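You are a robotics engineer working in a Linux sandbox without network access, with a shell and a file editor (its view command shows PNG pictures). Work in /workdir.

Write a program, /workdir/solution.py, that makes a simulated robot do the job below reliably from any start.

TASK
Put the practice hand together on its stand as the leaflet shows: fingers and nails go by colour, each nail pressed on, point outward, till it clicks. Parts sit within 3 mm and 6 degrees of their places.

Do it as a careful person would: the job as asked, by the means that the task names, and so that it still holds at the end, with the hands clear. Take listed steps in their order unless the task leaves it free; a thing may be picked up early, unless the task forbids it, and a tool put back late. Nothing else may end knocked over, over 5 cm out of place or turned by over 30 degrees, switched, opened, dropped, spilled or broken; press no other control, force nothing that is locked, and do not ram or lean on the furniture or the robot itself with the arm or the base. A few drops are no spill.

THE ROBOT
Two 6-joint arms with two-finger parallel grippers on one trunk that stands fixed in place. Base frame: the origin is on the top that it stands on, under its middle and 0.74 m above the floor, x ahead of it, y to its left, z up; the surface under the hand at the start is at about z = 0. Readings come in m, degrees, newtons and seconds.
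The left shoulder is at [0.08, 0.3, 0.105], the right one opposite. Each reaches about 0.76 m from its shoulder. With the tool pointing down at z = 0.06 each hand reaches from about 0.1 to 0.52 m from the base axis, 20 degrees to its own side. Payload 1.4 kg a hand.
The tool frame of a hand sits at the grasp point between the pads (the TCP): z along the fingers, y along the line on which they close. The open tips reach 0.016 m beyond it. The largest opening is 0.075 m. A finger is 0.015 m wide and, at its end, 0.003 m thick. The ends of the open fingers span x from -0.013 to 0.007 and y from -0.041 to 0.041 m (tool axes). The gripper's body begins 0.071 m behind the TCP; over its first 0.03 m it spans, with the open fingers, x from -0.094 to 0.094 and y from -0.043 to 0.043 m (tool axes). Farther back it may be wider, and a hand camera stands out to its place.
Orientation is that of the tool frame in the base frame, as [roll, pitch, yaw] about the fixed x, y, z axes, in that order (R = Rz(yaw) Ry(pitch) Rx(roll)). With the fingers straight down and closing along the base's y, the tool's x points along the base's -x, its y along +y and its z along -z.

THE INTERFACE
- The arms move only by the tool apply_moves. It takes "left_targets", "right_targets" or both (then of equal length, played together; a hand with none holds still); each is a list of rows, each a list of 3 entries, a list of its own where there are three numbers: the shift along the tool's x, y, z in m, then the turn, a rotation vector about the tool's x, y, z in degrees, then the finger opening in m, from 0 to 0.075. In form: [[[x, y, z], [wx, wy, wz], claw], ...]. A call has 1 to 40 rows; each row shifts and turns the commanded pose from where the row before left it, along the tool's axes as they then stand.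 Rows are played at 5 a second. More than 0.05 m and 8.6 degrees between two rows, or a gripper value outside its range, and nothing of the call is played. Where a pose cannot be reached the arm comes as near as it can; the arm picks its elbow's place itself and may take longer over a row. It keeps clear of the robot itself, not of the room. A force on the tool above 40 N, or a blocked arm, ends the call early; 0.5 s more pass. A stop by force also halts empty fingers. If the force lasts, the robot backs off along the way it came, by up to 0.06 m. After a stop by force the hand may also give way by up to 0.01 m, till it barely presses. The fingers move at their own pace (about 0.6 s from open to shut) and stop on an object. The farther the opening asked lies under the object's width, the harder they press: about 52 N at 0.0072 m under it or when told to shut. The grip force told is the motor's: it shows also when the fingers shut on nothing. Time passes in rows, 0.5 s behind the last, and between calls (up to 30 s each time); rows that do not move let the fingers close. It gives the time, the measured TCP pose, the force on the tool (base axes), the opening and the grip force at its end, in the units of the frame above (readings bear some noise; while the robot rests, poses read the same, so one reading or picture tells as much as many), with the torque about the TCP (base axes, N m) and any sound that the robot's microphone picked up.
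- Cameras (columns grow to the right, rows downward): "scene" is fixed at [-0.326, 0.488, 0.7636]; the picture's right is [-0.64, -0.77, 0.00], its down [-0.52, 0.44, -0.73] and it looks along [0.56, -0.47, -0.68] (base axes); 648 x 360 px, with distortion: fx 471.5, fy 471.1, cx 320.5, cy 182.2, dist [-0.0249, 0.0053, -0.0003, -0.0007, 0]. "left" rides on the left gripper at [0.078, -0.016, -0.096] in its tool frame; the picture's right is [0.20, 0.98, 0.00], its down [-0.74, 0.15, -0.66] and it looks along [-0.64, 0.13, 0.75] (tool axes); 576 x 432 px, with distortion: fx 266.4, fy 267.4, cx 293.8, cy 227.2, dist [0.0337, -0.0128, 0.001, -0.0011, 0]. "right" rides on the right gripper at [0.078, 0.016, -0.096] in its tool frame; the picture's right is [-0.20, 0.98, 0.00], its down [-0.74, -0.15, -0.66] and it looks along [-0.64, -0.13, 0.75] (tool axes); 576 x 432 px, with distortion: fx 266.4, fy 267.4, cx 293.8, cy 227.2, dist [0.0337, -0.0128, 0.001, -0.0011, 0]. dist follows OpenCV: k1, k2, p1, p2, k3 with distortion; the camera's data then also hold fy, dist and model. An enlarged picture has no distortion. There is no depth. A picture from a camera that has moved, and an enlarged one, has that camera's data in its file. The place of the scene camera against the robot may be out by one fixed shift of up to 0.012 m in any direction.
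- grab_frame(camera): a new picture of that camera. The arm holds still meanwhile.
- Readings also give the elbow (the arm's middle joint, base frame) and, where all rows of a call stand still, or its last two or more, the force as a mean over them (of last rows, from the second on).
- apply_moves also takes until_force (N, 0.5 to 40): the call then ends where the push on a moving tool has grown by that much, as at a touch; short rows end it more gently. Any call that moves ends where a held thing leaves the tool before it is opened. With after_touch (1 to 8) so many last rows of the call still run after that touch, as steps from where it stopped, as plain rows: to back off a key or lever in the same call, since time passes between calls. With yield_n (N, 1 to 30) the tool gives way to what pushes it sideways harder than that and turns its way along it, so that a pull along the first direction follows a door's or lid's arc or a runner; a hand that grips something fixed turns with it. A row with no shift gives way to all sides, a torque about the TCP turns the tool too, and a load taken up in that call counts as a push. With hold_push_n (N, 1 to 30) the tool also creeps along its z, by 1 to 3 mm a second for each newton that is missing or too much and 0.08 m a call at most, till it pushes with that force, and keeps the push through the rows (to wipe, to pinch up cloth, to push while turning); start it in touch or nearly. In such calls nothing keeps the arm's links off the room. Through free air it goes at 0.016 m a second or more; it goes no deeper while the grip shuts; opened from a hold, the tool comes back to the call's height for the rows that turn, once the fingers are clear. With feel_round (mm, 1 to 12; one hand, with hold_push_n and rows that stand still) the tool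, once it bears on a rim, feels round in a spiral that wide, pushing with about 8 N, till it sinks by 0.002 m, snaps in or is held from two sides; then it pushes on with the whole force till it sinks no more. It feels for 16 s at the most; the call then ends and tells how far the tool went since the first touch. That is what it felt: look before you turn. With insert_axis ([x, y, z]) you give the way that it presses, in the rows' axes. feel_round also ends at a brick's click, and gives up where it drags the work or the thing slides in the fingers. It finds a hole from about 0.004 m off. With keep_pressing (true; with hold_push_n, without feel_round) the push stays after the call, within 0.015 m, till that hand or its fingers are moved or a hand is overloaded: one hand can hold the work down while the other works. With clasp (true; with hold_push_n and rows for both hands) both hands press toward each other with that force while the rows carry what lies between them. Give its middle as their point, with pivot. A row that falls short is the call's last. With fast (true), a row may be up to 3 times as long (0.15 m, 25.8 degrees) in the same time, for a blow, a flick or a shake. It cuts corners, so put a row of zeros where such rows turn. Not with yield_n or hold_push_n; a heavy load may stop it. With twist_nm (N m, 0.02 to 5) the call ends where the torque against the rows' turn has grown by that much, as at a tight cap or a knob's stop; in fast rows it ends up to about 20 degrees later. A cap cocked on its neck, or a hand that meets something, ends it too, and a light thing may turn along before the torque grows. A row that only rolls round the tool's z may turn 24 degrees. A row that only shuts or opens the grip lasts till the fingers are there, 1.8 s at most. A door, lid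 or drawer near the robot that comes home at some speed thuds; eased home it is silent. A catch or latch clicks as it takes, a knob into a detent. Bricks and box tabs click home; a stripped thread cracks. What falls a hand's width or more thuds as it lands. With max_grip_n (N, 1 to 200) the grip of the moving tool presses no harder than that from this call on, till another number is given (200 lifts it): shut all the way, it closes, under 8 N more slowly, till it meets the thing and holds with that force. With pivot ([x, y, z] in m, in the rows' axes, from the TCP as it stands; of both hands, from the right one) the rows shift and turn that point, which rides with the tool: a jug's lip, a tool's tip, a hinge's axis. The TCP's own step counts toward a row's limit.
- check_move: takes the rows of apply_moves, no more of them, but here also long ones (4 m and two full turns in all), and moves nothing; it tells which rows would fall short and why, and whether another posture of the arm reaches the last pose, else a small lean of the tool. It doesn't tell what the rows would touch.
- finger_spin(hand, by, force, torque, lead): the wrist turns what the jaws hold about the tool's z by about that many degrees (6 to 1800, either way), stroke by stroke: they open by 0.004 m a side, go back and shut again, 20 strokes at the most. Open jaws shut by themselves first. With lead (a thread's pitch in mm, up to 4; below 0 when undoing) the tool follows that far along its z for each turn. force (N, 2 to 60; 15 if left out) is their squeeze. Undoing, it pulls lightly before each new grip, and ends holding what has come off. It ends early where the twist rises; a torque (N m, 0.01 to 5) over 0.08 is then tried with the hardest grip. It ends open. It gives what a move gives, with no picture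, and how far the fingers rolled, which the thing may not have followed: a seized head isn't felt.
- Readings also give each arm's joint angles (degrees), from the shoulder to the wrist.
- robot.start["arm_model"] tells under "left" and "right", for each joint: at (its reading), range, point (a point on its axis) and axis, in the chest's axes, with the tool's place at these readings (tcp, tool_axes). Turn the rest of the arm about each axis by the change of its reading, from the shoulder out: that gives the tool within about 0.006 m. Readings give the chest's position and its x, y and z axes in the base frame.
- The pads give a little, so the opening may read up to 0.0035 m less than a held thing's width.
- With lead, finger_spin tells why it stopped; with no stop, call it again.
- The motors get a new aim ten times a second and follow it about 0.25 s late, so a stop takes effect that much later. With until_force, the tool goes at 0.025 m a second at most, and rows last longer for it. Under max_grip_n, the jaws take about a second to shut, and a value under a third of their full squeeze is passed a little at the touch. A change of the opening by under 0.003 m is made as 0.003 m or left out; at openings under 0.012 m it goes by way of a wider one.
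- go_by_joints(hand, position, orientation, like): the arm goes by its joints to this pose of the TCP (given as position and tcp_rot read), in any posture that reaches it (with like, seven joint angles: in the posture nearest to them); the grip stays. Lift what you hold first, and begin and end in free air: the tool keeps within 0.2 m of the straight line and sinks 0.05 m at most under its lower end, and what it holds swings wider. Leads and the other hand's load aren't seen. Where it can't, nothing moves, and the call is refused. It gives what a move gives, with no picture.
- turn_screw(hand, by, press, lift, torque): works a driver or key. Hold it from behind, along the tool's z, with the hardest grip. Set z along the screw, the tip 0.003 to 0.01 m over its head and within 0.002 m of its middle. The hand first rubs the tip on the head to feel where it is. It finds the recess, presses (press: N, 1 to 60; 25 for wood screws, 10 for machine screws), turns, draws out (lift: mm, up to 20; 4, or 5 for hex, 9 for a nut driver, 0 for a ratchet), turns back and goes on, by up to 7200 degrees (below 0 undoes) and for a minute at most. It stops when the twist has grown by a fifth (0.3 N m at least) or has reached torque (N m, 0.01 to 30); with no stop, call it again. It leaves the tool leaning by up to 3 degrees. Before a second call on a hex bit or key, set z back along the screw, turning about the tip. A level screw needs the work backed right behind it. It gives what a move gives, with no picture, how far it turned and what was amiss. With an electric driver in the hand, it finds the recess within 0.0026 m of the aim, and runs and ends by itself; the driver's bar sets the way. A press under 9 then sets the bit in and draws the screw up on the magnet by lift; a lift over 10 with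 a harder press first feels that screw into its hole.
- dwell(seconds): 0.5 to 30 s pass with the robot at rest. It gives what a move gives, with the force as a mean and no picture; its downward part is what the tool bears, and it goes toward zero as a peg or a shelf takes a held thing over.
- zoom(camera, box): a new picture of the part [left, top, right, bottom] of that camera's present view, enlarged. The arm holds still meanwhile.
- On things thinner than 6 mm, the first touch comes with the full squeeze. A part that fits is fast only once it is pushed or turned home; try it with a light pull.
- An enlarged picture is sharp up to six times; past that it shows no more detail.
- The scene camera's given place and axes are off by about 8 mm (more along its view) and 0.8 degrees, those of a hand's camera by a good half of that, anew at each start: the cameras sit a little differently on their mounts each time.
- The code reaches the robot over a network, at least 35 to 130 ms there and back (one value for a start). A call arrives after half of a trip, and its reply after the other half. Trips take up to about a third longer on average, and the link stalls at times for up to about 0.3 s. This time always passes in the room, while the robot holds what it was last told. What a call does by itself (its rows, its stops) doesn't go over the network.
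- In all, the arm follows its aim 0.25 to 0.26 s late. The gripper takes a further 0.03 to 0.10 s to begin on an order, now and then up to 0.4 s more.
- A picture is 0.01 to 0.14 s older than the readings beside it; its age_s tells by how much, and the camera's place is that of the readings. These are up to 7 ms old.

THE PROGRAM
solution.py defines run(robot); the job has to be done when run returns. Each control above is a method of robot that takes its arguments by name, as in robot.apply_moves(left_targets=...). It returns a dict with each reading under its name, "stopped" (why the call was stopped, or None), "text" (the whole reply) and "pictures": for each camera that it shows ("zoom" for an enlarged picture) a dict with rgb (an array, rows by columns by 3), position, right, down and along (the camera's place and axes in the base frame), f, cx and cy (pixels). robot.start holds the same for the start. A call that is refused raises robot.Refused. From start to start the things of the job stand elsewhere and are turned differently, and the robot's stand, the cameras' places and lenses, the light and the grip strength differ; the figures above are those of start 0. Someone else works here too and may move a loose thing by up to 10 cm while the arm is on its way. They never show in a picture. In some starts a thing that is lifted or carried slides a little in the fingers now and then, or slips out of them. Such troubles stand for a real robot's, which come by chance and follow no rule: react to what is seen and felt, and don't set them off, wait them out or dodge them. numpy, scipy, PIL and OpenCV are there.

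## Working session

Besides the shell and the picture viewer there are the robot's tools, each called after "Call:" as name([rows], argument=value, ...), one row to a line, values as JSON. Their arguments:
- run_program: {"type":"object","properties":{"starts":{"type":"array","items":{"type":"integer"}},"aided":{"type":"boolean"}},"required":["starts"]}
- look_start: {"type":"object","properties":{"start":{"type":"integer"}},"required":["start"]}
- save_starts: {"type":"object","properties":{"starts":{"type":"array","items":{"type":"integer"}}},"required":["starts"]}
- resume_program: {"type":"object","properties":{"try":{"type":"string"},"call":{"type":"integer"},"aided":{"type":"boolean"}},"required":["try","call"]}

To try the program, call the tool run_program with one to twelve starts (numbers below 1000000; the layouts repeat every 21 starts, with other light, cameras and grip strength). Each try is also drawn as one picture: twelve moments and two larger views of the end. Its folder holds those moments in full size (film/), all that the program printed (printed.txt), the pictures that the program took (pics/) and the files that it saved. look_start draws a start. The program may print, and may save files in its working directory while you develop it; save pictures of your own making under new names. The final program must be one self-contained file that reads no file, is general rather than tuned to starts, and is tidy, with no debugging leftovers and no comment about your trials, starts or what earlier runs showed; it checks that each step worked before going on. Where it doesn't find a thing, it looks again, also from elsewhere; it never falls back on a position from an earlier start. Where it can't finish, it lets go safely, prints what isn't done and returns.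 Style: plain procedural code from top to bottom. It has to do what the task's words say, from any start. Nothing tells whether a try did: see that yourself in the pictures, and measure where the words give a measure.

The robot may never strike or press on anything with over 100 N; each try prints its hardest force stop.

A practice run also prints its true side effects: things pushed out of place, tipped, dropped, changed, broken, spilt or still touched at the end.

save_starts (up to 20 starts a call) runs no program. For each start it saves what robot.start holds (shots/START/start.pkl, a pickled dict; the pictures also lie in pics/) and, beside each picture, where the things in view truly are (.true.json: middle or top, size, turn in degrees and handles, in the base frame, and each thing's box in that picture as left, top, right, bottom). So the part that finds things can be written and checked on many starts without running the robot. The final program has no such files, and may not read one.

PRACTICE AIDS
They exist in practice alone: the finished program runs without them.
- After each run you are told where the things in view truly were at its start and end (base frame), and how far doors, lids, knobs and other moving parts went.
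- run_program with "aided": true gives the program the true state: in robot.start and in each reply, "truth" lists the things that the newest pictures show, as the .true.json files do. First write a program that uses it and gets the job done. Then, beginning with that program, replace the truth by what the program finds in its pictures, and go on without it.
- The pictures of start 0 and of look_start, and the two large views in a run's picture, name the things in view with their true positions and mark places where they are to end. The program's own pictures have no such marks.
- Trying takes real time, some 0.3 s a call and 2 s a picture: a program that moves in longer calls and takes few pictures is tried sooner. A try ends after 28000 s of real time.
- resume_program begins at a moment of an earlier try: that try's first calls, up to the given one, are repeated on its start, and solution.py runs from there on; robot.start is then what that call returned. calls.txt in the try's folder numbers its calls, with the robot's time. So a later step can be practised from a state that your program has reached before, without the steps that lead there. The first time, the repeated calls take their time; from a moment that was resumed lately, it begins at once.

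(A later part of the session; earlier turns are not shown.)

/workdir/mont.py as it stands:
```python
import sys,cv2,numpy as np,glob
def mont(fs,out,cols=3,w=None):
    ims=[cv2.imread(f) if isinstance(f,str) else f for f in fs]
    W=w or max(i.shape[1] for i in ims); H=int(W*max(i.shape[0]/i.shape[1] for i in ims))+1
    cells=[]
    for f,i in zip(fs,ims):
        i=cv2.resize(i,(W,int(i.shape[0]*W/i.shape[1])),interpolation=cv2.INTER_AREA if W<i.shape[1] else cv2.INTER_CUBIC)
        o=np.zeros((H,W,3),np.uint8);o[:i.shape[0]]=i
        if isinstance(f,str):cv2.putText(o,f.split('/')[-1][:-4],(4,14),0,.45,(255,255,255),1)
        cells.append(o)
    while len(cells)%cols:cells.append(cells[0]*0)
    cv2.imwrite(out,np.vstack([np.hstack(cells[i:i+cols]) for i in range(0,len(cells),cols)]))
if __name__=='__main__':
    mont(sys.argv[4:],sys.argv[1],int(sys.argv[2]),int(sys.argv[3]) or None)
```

Call:
run_program(starts=[606,607,609,610,613,618])

```text
start 606: the program ran to its end; ended at 1560 s after 1204 calls; force stops 1, the hardest at 40 N; side effects: none; picture: runs/077_start606/film.png
truly, at the start (base frame, m): hand stand middle [0.318, -0.087, 0.015], turned 89.0 degrees; practice palm middle [0.252, 0.239, 0.011], turned -69.0 degrees; red ball thumb middle [0.071, -0.464, 0.008], turned -111.0 degrees; yellow ball finger middle [0.256, -0.292, 0.008], turned 108.0 degrees; blue ball finger middle [0.151, -0.243, 0.008], turned 83.0 degrees; purple ball finger middle [0.241, -0.365, 0.008], turned -144.0 degrees; red almond nail middle [0.343, -0.309, 0.02], turned 90.0 degrees; yellow almond nail middle [0.278, -0.516, 0.006], turned 35.0 degrees; green almond nail middle [0.423, -0.256, 0.006], turned 153.0 degrees; blue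 almond nail middle [0.467, -0.333, 0.006], turned -179.0 degrees; purple almond nail middle [0.434, -0.434, 0.006], turned -117.0 degrees; tip holder middle [0.347, -0.355, 0.01], turned 90.0 degrees; leaflet middle [0.589, -0.052, 0.133], turned -85.0 degrees
truly, at the end (base frame, m): hand stand middle [0.246, -0.116, 0.015], turned 87.0 degrees; practice palm middle [0.288, -0.117, 0.023], turned 87.0 degrees; blue ball finger middle [0.194, -0.085, 0.02], turned 75.0 degrees; purple ball finger middle [0.217, -0.058, 0.02], turned 55.0 degrees; red almond nail middle [0.254, -0.197, 0.022], turned 148.0 degrees; yellow almond nail middle [0.163, -0.16, 0.022], turned 109.0 degrees; green almond nail middle [0.145, -0.119, 0.023], turned 92.0 degrees; blue almond nail middle [0.159, -0.075, 0.023], turned 73.0 degrees; purple almond nail middle [0.195, -0.043, 0.022], turned 55.0 degrees
Setback after 228 s: the left arm stopped short.
Setback after 522 s: the right arm cannot reach.
Setback after 671 s: something is in the way of the right hand.
Setback after 969 s: the yellow nail slipped out of the jaws.
The hand is together.

start 607: the program ran to its end; ended at 1622 s after 1323 calls; force stops 0; side effects: none; picture: runs/077_start607/film.png
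truly, at the start (base frame, m): hand stand middle [0.288, 0.171, 0.015], turned 88.0 degrees; practice palm middle [0.299, 0.395, 0.011], turned 114.0 degrees; red ball thumb middle [0.144, -0.15, 0.008], turned -74.0 degrees; yellow ball finger middle [0.303, -0.005, 0.008], turned -71.0 degrees; green ball finger middle [0.264, -0.318, 0.008], turned 0.0 degrees; blue ball finger middle [0.172, -0.007, 0.008], turned 72.0 degrees; purple ball finger middle [0.237, -0.184, 0.008], turned 124.0 degrees; red almond nail middle [0.266, -0.104, 0.006], turned 94.0 degrees; yellow almond nail middle [0.358, -0.319, 0.006], turned 8.0 degrees; green almond nail middle [0.343, -0.063, 0.02], turned 90.0 degrees; blue almond nail middle [0.418, -0.084, 0.006], turned -7.0 degrees; purple almond nail middle [0.245, -0.238, 0.006], turned 53.0 degrees; tip holder middle [0.347, -0.155, 0.01], turned 90.0 degrees; leaflet middle [0.598, 0.039, 0.133], turned -77.0 degrees; tall glass middle [0.69, -0.449, 0.075], turned -90.0 degrees
truly, at the end (base frame, m): hand stand middle [0.288, 0.171, 0.015], turned 88.0 degrees; practice palm middle [0.331, 0.17, 0.023], turned 87.0 degrees; red ball thumb middle [0.307, 0.111, 0.02], turned 148.0 degrees; green ball finger middle [0.226, 0.171, 0.02], turned 91.0 degrees; blue ball finger middle [0.236, 0.204, 0.02], turned 73.0 degrees; purple ball finger middle [0.26, 0.229, 0.02], turned 54.0 degrees; red almond nail middle [0.294, 0.09, 0.022], turned 148.0 degrees; purple almond nail middle [0.238, 0.245, 0.023], turned 54.0 degrees
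Setback after 183 s: the stand is not where it was.
Setback after 515 s: the purple finger slipped out of the jaws.
Setback after 929 s: the jaws missed the blue nail.
Setback after 977 s: the blue nail is not where it was.
Setback after 1020 s: the blue nail slipped out of the jaws.
Setback after 1119 s: the blue nail is nowhere to be seen.
Setback after 1249 s: something is in the way of the right hand.
Setback after 1324 s: the blue finger is not where it was.
The hand is together.

start 609: the program ran to its end; ended at 1430 s after 1096 calls; force stops 0; side effects: none; picture: runs/077_start609/film.png
truly, at the start (base frame, m): hand stand middle [0.361, 0.152, 0.015], turned -92.0 degrees; practice palm middle [0.232, 0.361, 0.011], turned -76.0 degrees; red ball thumb middle [0.146, 0.213, 0.008], turned 160.0 degrees; yellow ball finger middle [0.155, -0.029, 0.008], turned -75.0 degrees; green ball finger middle [0.227, -0.212, 0.008], turned -52.0 degrees; blue ball finger middle [0.256, 0.008, 0.008], turned 85.0 degrees; purple ball finger middle [0.096, -0.099, 0.008], turned 86.0 degrees; red almond nail middle [0.276, -0.124, 0.006], turned -138.0 degrees; yellow almond nail middle [0.446, -0.213, 0.006], turned 86.0 degrees; green almond nail middle [0.448, -0.027, 0.006], turned -69.0 degrees; blue almond nail middle [0.491, -0.132, 0.006], turned -138.0 degrees; purple almond nail middle [0.398, -0.103, 0.006], turned 114.0 degrees; tip holder middle [0.347, -0.105, 0.01], turned 90.0 degrees; leaflet middle [0.628, 0.22, 0.133], turned -86.0 degrees; tall glass middle [0.69, -0.399, 0.075], turned -90.0 degrees
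truly, at the end (base frame, m): hand stand middle [0.361, 0.152, 0.015], turned -92.0 degrees; practice palm middle [0.318, 0.153, 0.023], turned -91.0 degrees; blue ball finger middle [0.414, 0.125, 0.02], turned -103.0 degrees; purple ball finger middle [0.391, 0.097, 0.02], turned -123.0 degrees; red almond nail middle [0.35, 0.234, 0.022], turned -29.0 degrees; purple almond nail middle [0.414, 0.082, 0.022], turned -123.0 degrees
Setback after 1035 s: the green finger is not where it was.
The hand is together.

start 610: the program ran to its end; ended at 1273 s after 964 calls; force stops 0; side effects: none; picture: runs/077_start610/film.png
truly, at the start (base frame, m): hand stand middle [0.508, -0.066, 0.015], turned 9.0 degrees; practice palm middle [0.712, 0.081, 0.011], turned -6.0 degrees; red ball thumb middle [0.04, 0.122, 0.008], turned -101.0 degrees; yellow ball finger middle [0.3, 0.124, 0.008], turned 8.0 degrees; green ball finger middle [0.092, -0.014, 0.008], turned -22.0 degrees; blue ball finger middle [0.352, 0.148, 0.008], turned 15.0 degrees; purple ball finger middle [0.226, 0.085, 0.008], turned 3.0 degrees; red almond nail middle [0.336, 0.011, 0.006], turned -155.0 degrees; yellow almond nail middle [0.176, 0.032, 0.006], turned 51.0 degrees; green almond nail middle [0.377, 0.07, 0.006], turned 52.0 degrees; blue almond nail middle [0.277, -0.236, 0.006], turned 4.0 degrees; purple almond nail middle [0.203, -0.147, 0.006], turned 79.0 degrees; leaflet middle [0.58, -0.344, 0.133], turned 175.0 degrees; tip holder middle [0.245, -0.047, 0.01], turned 0.0 degrees
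truly, at the end (base frame, m): hand stand middle [0.508, -0.066, 0.015], turned 9.0 degrees; practice palm middle [0.516, -0.107, 0.023], turned 9.0 degrees; red ball thumb middle [0.452, -0.098, 0.02], turned 72.0 degrees; yellow ball finger middle [0.464, -0.024, 0.02], turned 31.0 degrees; green ball finger middle [0.495, -0.006, 0.02], turned 13.0 degrees; blue ball finger middle [0.528, -0.008, 0.02], turned -3.0 degrees; purple ball finger middle [0.56, -0.025, 0.02], turned -25.0 degrees; red almond nail middle [0.429, -0.09, 0.023], turned 71.0 degrees; yellow almond nail middle [0.447, 0.006, 0.023], turned 30.0 degrees; green almond nail middle [0.486, 0.032, 0.022], turned 13.0 degrees; blue almond nail middle [0.53, 0.027, 0.023], turned -3.0 degrees; purple almond nail middle [0.571, -0.001, 0.023], turned -22.0 degrees; leaflet middle [0.58, -0.344, 0.133], turned 175.0 degrees
Setback after 549 s: something is in the way of the right hand.
Setback after 609 s: the left arm cannot reach.
The hand is together.

start 613: the program ran to its end; ended at 1396 s after 1119 calls; force stops 0; side effects: none; picture: runs/077_start613/film.png
truly, at the start (base frame, m): hand stand middle [0.511, 0.015, 0.015], turned 4.0 degrees; practice palm middle [0.752, 0.102, 0.011], turned -128.0 degrees; red ball thumb middle [0.159, -0.105, 0.008], turned 89.0 degrees; yellow ball finger middle [0.281, 0.048, 0.008], turned -6.0 degrees; green ball finger middle [0.081, 0.156, 0.008], turned 78.0 degrees; blue ball finger middle [0.346, 0.066, 0.008], turned 9.0 degrees; purple ball finger middle [0.198, 0.046, 0.008], turned -91.0 degrees; red almond nail middle [0.275, -0.052, 0.012], turned -36.0 degrees; yellow almond nail middle [0.09, 0.078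, 0.006], turned 5.0 degrees; green almond nail middle [0.326, -0.104, 0.006], turned 92.0 degrees; blue almond nail middle [0.229, -0.143, 0.006], turned 173.0 degrees; purple almond nail middle [0.136, 0.026, 0.006], turned 14.0 degrees; leaflet middle [0.552, -0.259, 0.133], turned -176.0 degrees; tip holder middle [0.245, -0.047, 0.01], turned 0.0 degrees; tall glass middle [-0.049, -0.39, 0.075], turned 180.0 degrees
truly, at the end (base frame, m): hand stand middle [0.511, 0.014, 0.015], turned 4.0 degrees; practice palm middle [0.515, -0.028, 0.023], turned 5.0 degrees; red ball thumb middle [0.453, -0.013, 0.02], turned 66.0 degrees; yellow ball finger middle [0.469, 0.059, 0.02], turned 28.0 degrees; green ball finger middle [0.502, 0.075, 0.02], turned 7.0 degrees; blue ball finger middle [0.534, 0.071, 0.02], turned -9.0 degrees; purple ball finger middle [0.563, 0.051, 0.02], turned -26.0 degrees; red almond nail middle [0.431, -0.003, 0.023], turned 66.0 degrees; yellow almond nail middle [0.453, 0.09, 0.023], turned 29.0 degrees; green almond nail middle [0.497, 0.114, 0.022], turned 9.0 degrees; blue almond nail middle [0.54, 0.106, 0.023], turned -9.0 degrees; purple almond nail middle [0.575, 0.075, 0.022], turned -26.0 degrees; leaflet middle [0.552, -0.259, 0.133], turned -176.0 degrees
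Setback after 397 s: the palm is not where it was.
Setback after 511 s: something is in the way of the left hand.
Setback after 589 s: the left arm was held up.
The hand is together.

start 618: the program ran to its end; ended at 1247 s after 906 calls; force stops 0; side effects: none; picture: runs/077_start618/film.png
truly, at the start (base frame, m): hand stand middle [0.376, 0.197, 0.015], turned 40.0 degrees; practice palm middle [0.533, 0.365, 0.011], turned -67.0 degrees; red ball thumb middle [0.08, -0.123, 0.008], turned -158.0 degrees; yellow ball finger middle [0.164, 0.122, 0.008], turned 44.0 degrees; green ball finger middle [-0.026, 0.116, 0.008], turned -40.0 degrees; blue ball finger middle [0.189, 0.165, 0.008], turned 42.0 degrees; purple ball finger middle [0.138, 0.042, 0.008], turned 50.0 degrees; red almond nail middle [0.342, 0.009, 0.006], turned 21.0 degrees; yellow almond nail middle [0.081, -0.021, 0.006], turned 156.0 degrees; green almond nail middle [0.217, 0.058, 0.006], turned -174.0 degrees; blue almond nail middle [0.313, -0.044, 0.006], turned 12.0 degrees; purple almond nail middle [0.346, -0.078, 0.006], turned 20.0 degrees; tall glass middle [0.242, -0.452, 0.075], turned -135.0 degrees; tip holder middle [0.206, -0.001, 0.01], turned 45.0 degrees; leaflet middle [0.623, -0.003, 0.133], turned -133.0 degrees
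truly, at the end (base frame, m): hand stand middle [0.376, 0.197, 0.015], turned 40.0 degrees; practice palm middle [0.404, 0.165, 0.023], turned 40.0 degrees; red ball thumb middle [0.345, 0.141, 0.02], turned 103.0 degrees; yellow ball finger middle [0.317, 0.21, 0.02], turned 63.0 degrees; green ball finger middle [0.334, 0.241, 0.02], turned 45.0 degrees; blue ball finger middle [0.364, 0.257, 0.02], turned 27.0 degrees; purple ball finger middle [0.399, 0.257, 0.02], turned 9.0 degrees; red almond nail middle [0.321, 0.136, 0.023], turned 101.0 degrees; yellow almond nail middle [0.286, 0.226, 0.023], turned 62.0 degrees; green almond nail middle [0.306, 0.269, 0.023], turned 45.0 degrees; blue almond nail middle [0.348, 0.288, 0.023], turned 27.0 degrees; purple almond nail middle [0.395, 0.284, 0.023], turned 8.0 degrees; tall glass middle [0.242, -0.452, 0.075], turned -135.0 degrees
Setback after 367 s: the green finger slipped out of the jaws.
Setback after 406 s: the green finger is not where it was.
Setback after 478 s: the left arm finds no free way.
Setback after 568 s: the palm is not where it was.
Setback after 878 s: the green nail slipped out of the jaws.
The hand is together.
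```

```bash
cd /workdir && cat ends.py && tail -3 e075.txt 2>/dev/null; cat > e077.txt <<'EOF'
606: 246 -116 15 87, 288 -117 23 87, -, -, -, 194 -85 20 75, 217 -58 20 55, 254 -197 22 148, 163 -160 22 109, 145 -119 23 92, 159 -75 23 73, 195 -43 22 55
607: 288 171 15 88, 331 170 23 87, 307 111 20 148, -, 226 171 20 91, 236 204 20 73, 260 229 20 54, 294 90 22 148, -, -, -, 238 245 23 54
609: 361 152 15 -92, 318 153 23 -91, -, -, -, 414 125 20 -103, 391 97 20 -123, 350 234 22 -29, -, -, -, 414 82 22 -123
610: 508 -66 15 9, 516 -107 23 9, 452 -98 20 72, 464 -24 20 31, 495 -6 20 13, 528 -8 20 -3, 560 -25 20 -25, 429 -90 23 71, 447 6 23 30, 486 32 22 13, 530 27 23 -3, 571 -1 23 -22
613: 511 14 15 4, 515 -28 23 5, 453 -13 20 66, 469 59 20 28, 502 75 20 7, 534 71 20 -9, 563 51 20 -26, 431 -3 23 66, 453 90 23 29, 497 114 22 9, 540 106 23 -9, 575 75 22 -26
618: 376 197 15 40, 404 165 23 40, 345 141 20 103, 317 210 20 63, 334 241 20 45, 364 257 20 27, 399 257 20 9, 321 136 23 101, 286 226 23 62, 306 269 23 45, 348 288 23 27, 395 284 23 8
EOF
python3 ends.py e077.txt; for s in 606 607 609; do ls runs/077_start$s/pics | grep png | tail -4; done; ls runs/077_start606/film
```

```text
"offsets of true end poses from the seats: rows of x y z yaw for stand, palm, 5 fingers, 5 nails"
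import sys,numpy as np,pickle,json,glob
import hx
from hx import *
tj=json.load(open(sorted(glob.glob('/workdir/shots/0/pics/*scene*.true.json')+glob.glob('/workdir/shots/0/*scene*.true.json'))[0]))
tj=tj if isinstance(tj,list) else tj.get('things',tj)
SIZE={o['name']:o['size'] for o in tj}
FL={c:SIZE.get(c+(' ball thumb' if c=='red' else ' ball finger')) for c in COLOURS}
def P(r):return shift(*r[:3]/1000)@spin(Z,r[3]*DEG)
for line in open(sys.argv[1]).read().strip().split('\n'):
    name,rest=line.split(':');R=np.array([[float(x) for x in p.split()] if p.strip()!='-' else [np.nan]*4 for p in rest.split(',')])
    stand=P(R[0]);palm=P(R[1])@shift(.0072,.0029);out=[];worst=[0,0]
    def off(seat,pose,mid):
        d=(inverse(seat@shift(*mid))@pose@shift(*mid));v=(np.hypot(*d[:2,3])*1000,np.degrees(np.arctan2(d[1,0],d[0,0])))
        if np.isfinite(v[0]):worst[0]=max(worst[0],v[0]);worst[1]=max(worst[1],abs(v[1]))
        return '%.1f/%+.0f'%v
    out.append('P '+off(stand@seat_on_stand(),palm,(0,0,0))+' F')
    F=[]
    for k,c in enumerate(COLOURS):
        h=FL[c][1]/2-.0064;f=P(R[2+k])@shift(0,-h);F.append(f);out.append(off(palm@seat_on_palm(c),f,(0,h,0)))
    out.append('N')
    for k,c in enumerate(COLOURS):out.append(off(F[k]@seat_on_finger(c),P(R[7+k]),(0,0,0)))
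    print(name,' '.join(out),'| worst %.1f mm %.0f deg'%tuple(worst),'z',np.nanmin(R[7:,2]),np.nanmax(R[7:,2]))
606 P 0.9/-0 F nan/+nan nan/+nan nan/+nan 1.7/+1 0.4/+0 N nan/+nan nan/+nan nan/+nan 1.0/-2 0.8/-0 | worst 1.7 mm 2 deg z 22.0 23.0
607 P 0.8/-1 F 1.3/-1 nan/+nan 1.1/-0 0.8/-1 0.4/-1 N 0.3/+0 nan/+nan nan/+nan nan/+nan 0.2/-0 | worst 1.3 mm 1 deg z 22.0 23.0
609 P 0.9/+1 F nan/+nan nan/+nan nan/+nan 1.9/+1 0.8/-0 N nan/+nan nan/+nan nan/+nan nan/+nan 0.1/-0 | worst 1.9 mm 1 deg z 22.0 22.0
610 P 1.2/+0 F 1.7/+1 1.0/-0 0.9/-0 1.2/+1 0.8/-2 N 0.5/-1 0.9/-1 0.3/-0 0.6/-0 1.0/+3 | worst 1.7 mm 3 deg z 22.0 23.0
613 P 0.9/+1 F 0.8/-1 0.5/+1 1.1/-3 0.7/-1 0.9/+1 N 0.3/-0 0.6/+1 0.2/+2 0.5/-0 0.6/-0 | worst 1.1 mm 3 deg z 22.0 23.0
618 P 0.6/-0 F 0.4/+1 0.6/+1 0.8/+0 0.6/-0 0.6/+1 N 0.5/-2 0.4/-1 0.4/-0 0.8/-0 0.3/-1 | worst 0.8 mm 2 deg z 23.0 23.0
991_zoom.png
994_zoom.png
997_zoom.png
999_zoom.png
988_zoom.png
992_zoom.png
994_zoom.png
999_zoom.png
985_zoom.png
993_zoom.png
994_zoom.png
998_zoom.png
00_0s.png
01_45s.png
02_107s.png
03_157s.png
04_235s.png
05_368s.png
06_516s.png
07_802s.png
08_942s.png
09_1103s.png
10_1362s.png
11_1560s.png
```

View /workdir/runs/077_start606/film.png

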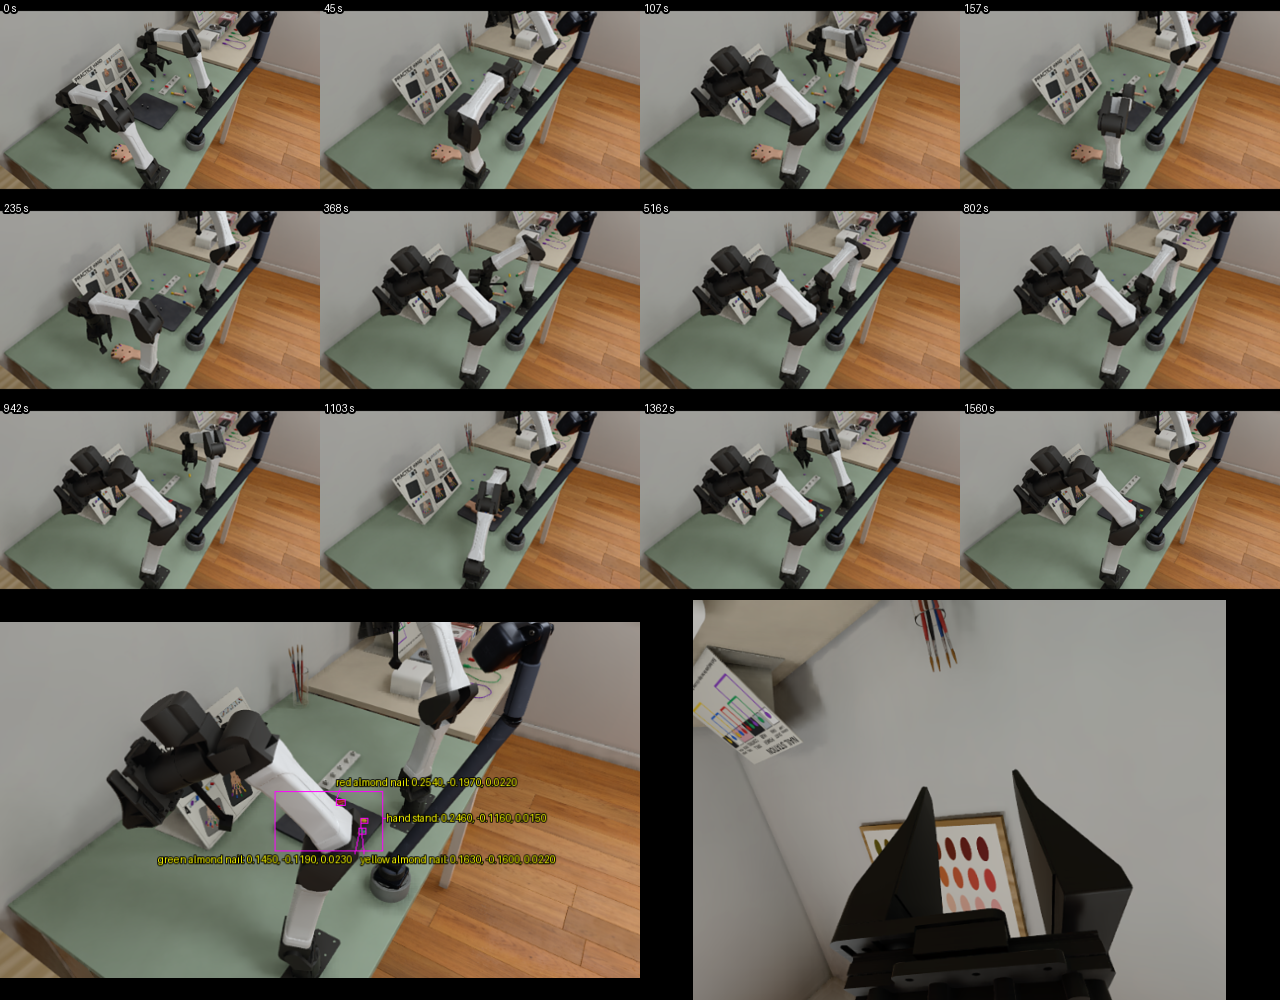

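```bash
cd /workdir && F=""; for s in 606 607 609; do F="$F $(ls runs/077_start$s/pics/*.png | sort -t/ -k4 -n | tail -6)"; done; python3 mont.py v/a.png 6 320 $F; grep -n -i -E "stop|force|block" runs/077_start606/calls.txt | head; awk '$2>150 && $2<240' runs/077_start606/calls.txt | cut -c1-100 | head -80; cat tp.py
```

```text
93 150.3 s apply_moves
94 150.4 s zoom
95 151.3 s zoom
96 157.4 s apply_moves
97 157.5 s zoom
98 158.8 s zoom
99 164.7 s apply_moves
100 169.4 s apply_moves
101 169.5 s zoom
102 170.7 s zoom
103 174.4 s apply_moves
104 174.5 s zoom
105 175.8 s zoom
106 182.1 s apply_moves
107 182.2 s zoom
108 183.8 s zoom
109 189.8 s apply_moves
110 189.9 s zoom
111 190.9 s zoom
112 196.3 s apply_moves
113 196.4 s zoom
114 197.2 s zoom
115 204.0 s apply_moves
116 207.2 s apply_moves
117 207.3 s zoom
118 207.5 s zoom
119 213.7 s apply_moves
120 217.8 s apply_moves
121 217.9 s zoom
122 222.3 s apply_moves
123 222.4 s zoom
124 223.4 s apply_moves
125 223.5 s zoom
126 225.2 s apply_moves
127 226.0 s apply_moves
128 227.7 s apply_moves
129 228.8 s apply_moves
130 230.2 s apply_moves
131 231.1 s go_by_joints
132 234.7 s apply_moves
133 234.8 s zoom
134 235.0 s zoom
135 239.8 s apply_moves
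136 239.9 s zoom
"montage of the pictures of an unaided try between two times: tp.py run start t0 t1 [n] [cols] [width]"
import sys,glob,json,subprocess,numpy as np
run,s,t0,t1=sys.argv[1:5];n=int((sys.argv[5:6] or [20])[0]);cols=(sys.argv[6:7] or ['5'])[0];w=(sys.argv[7:8] or ['320'])[0]
fs=sorted(glob.glob(f'runs/{run}_start{s}/pics/*.png'),key=lambda f:int(f.split('/')[-1].split('_')[0]))
print(json.load(open(fs[10][:-3]+'json')).keys(),len(fs))
calls=[l.split() for l in open(f'runs/{run}_start{s}/calls.txt')]
ts=[float(c[1]) for c in calls if c[3] in('zoom','grab_frame')];fs=fs[3:];print(len(ts),len(fs))
sel=[(f,t) for f,t in zip(fs,ts) if float(t0)<=t<=float(t1)]
if len(sel)>n:sel=[sel[int(k)] for k in np.linspace(0,len(sel)-1,n)]
print(' '.join('%s:%.0f'%(f.split('/')[-1].split('_')[0],t) for f,t in sel))
subprocess.run(['python3','mont.py','v/a.png',cols,w]+[f for f,t in sel])
```

View /workdir/v/a.png

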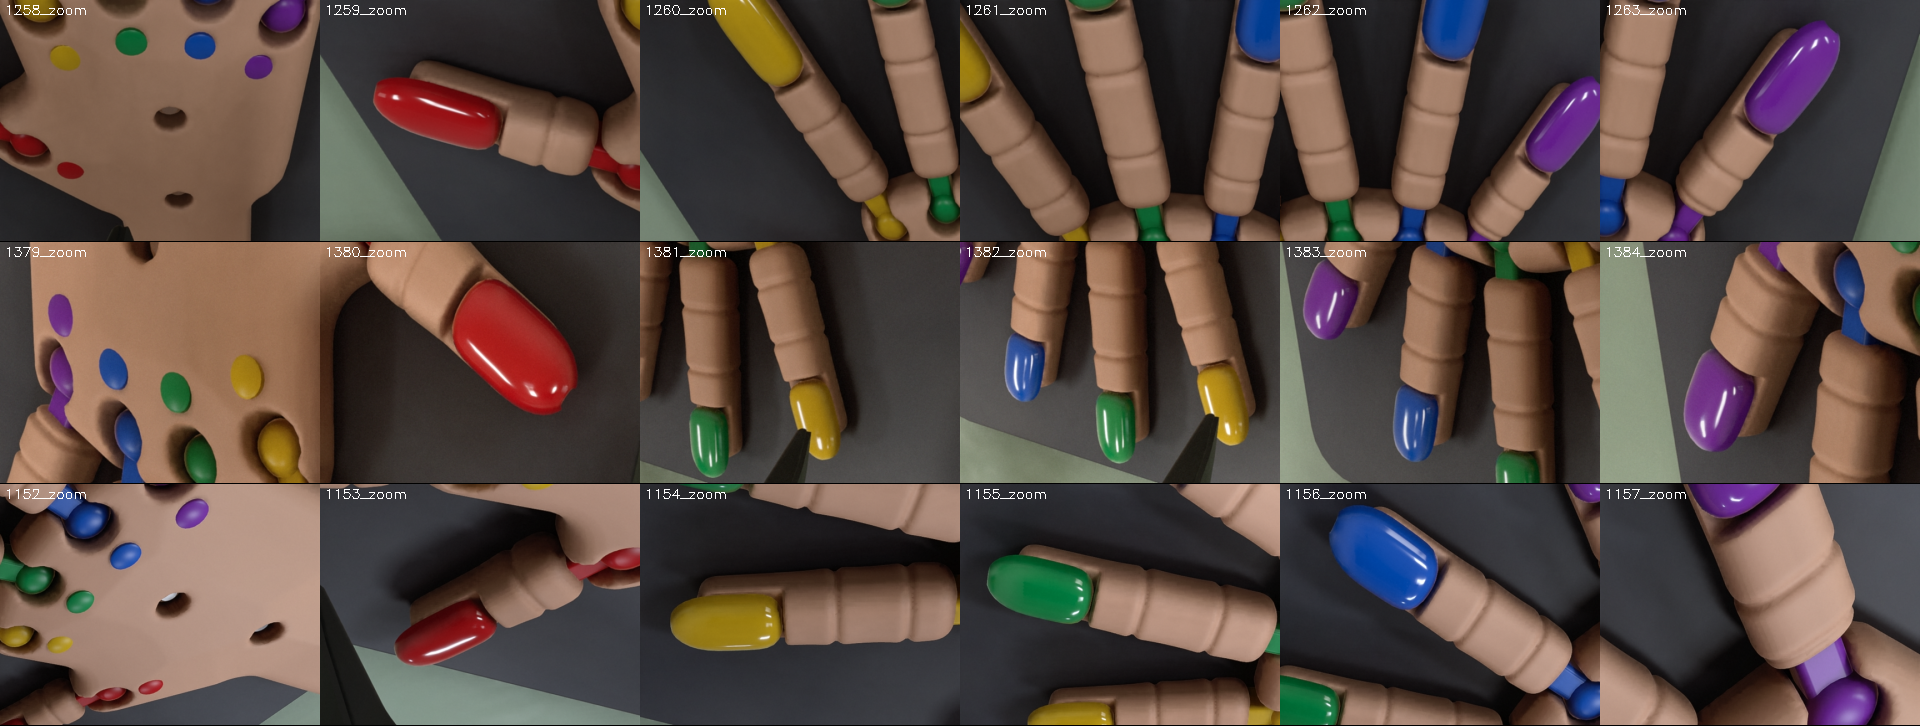

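```bash
cd /workdir && python3 mont.py v/b.png 2 640 runs/077_start606/film/0[1234]_*.png
```

```text
(no output)
```

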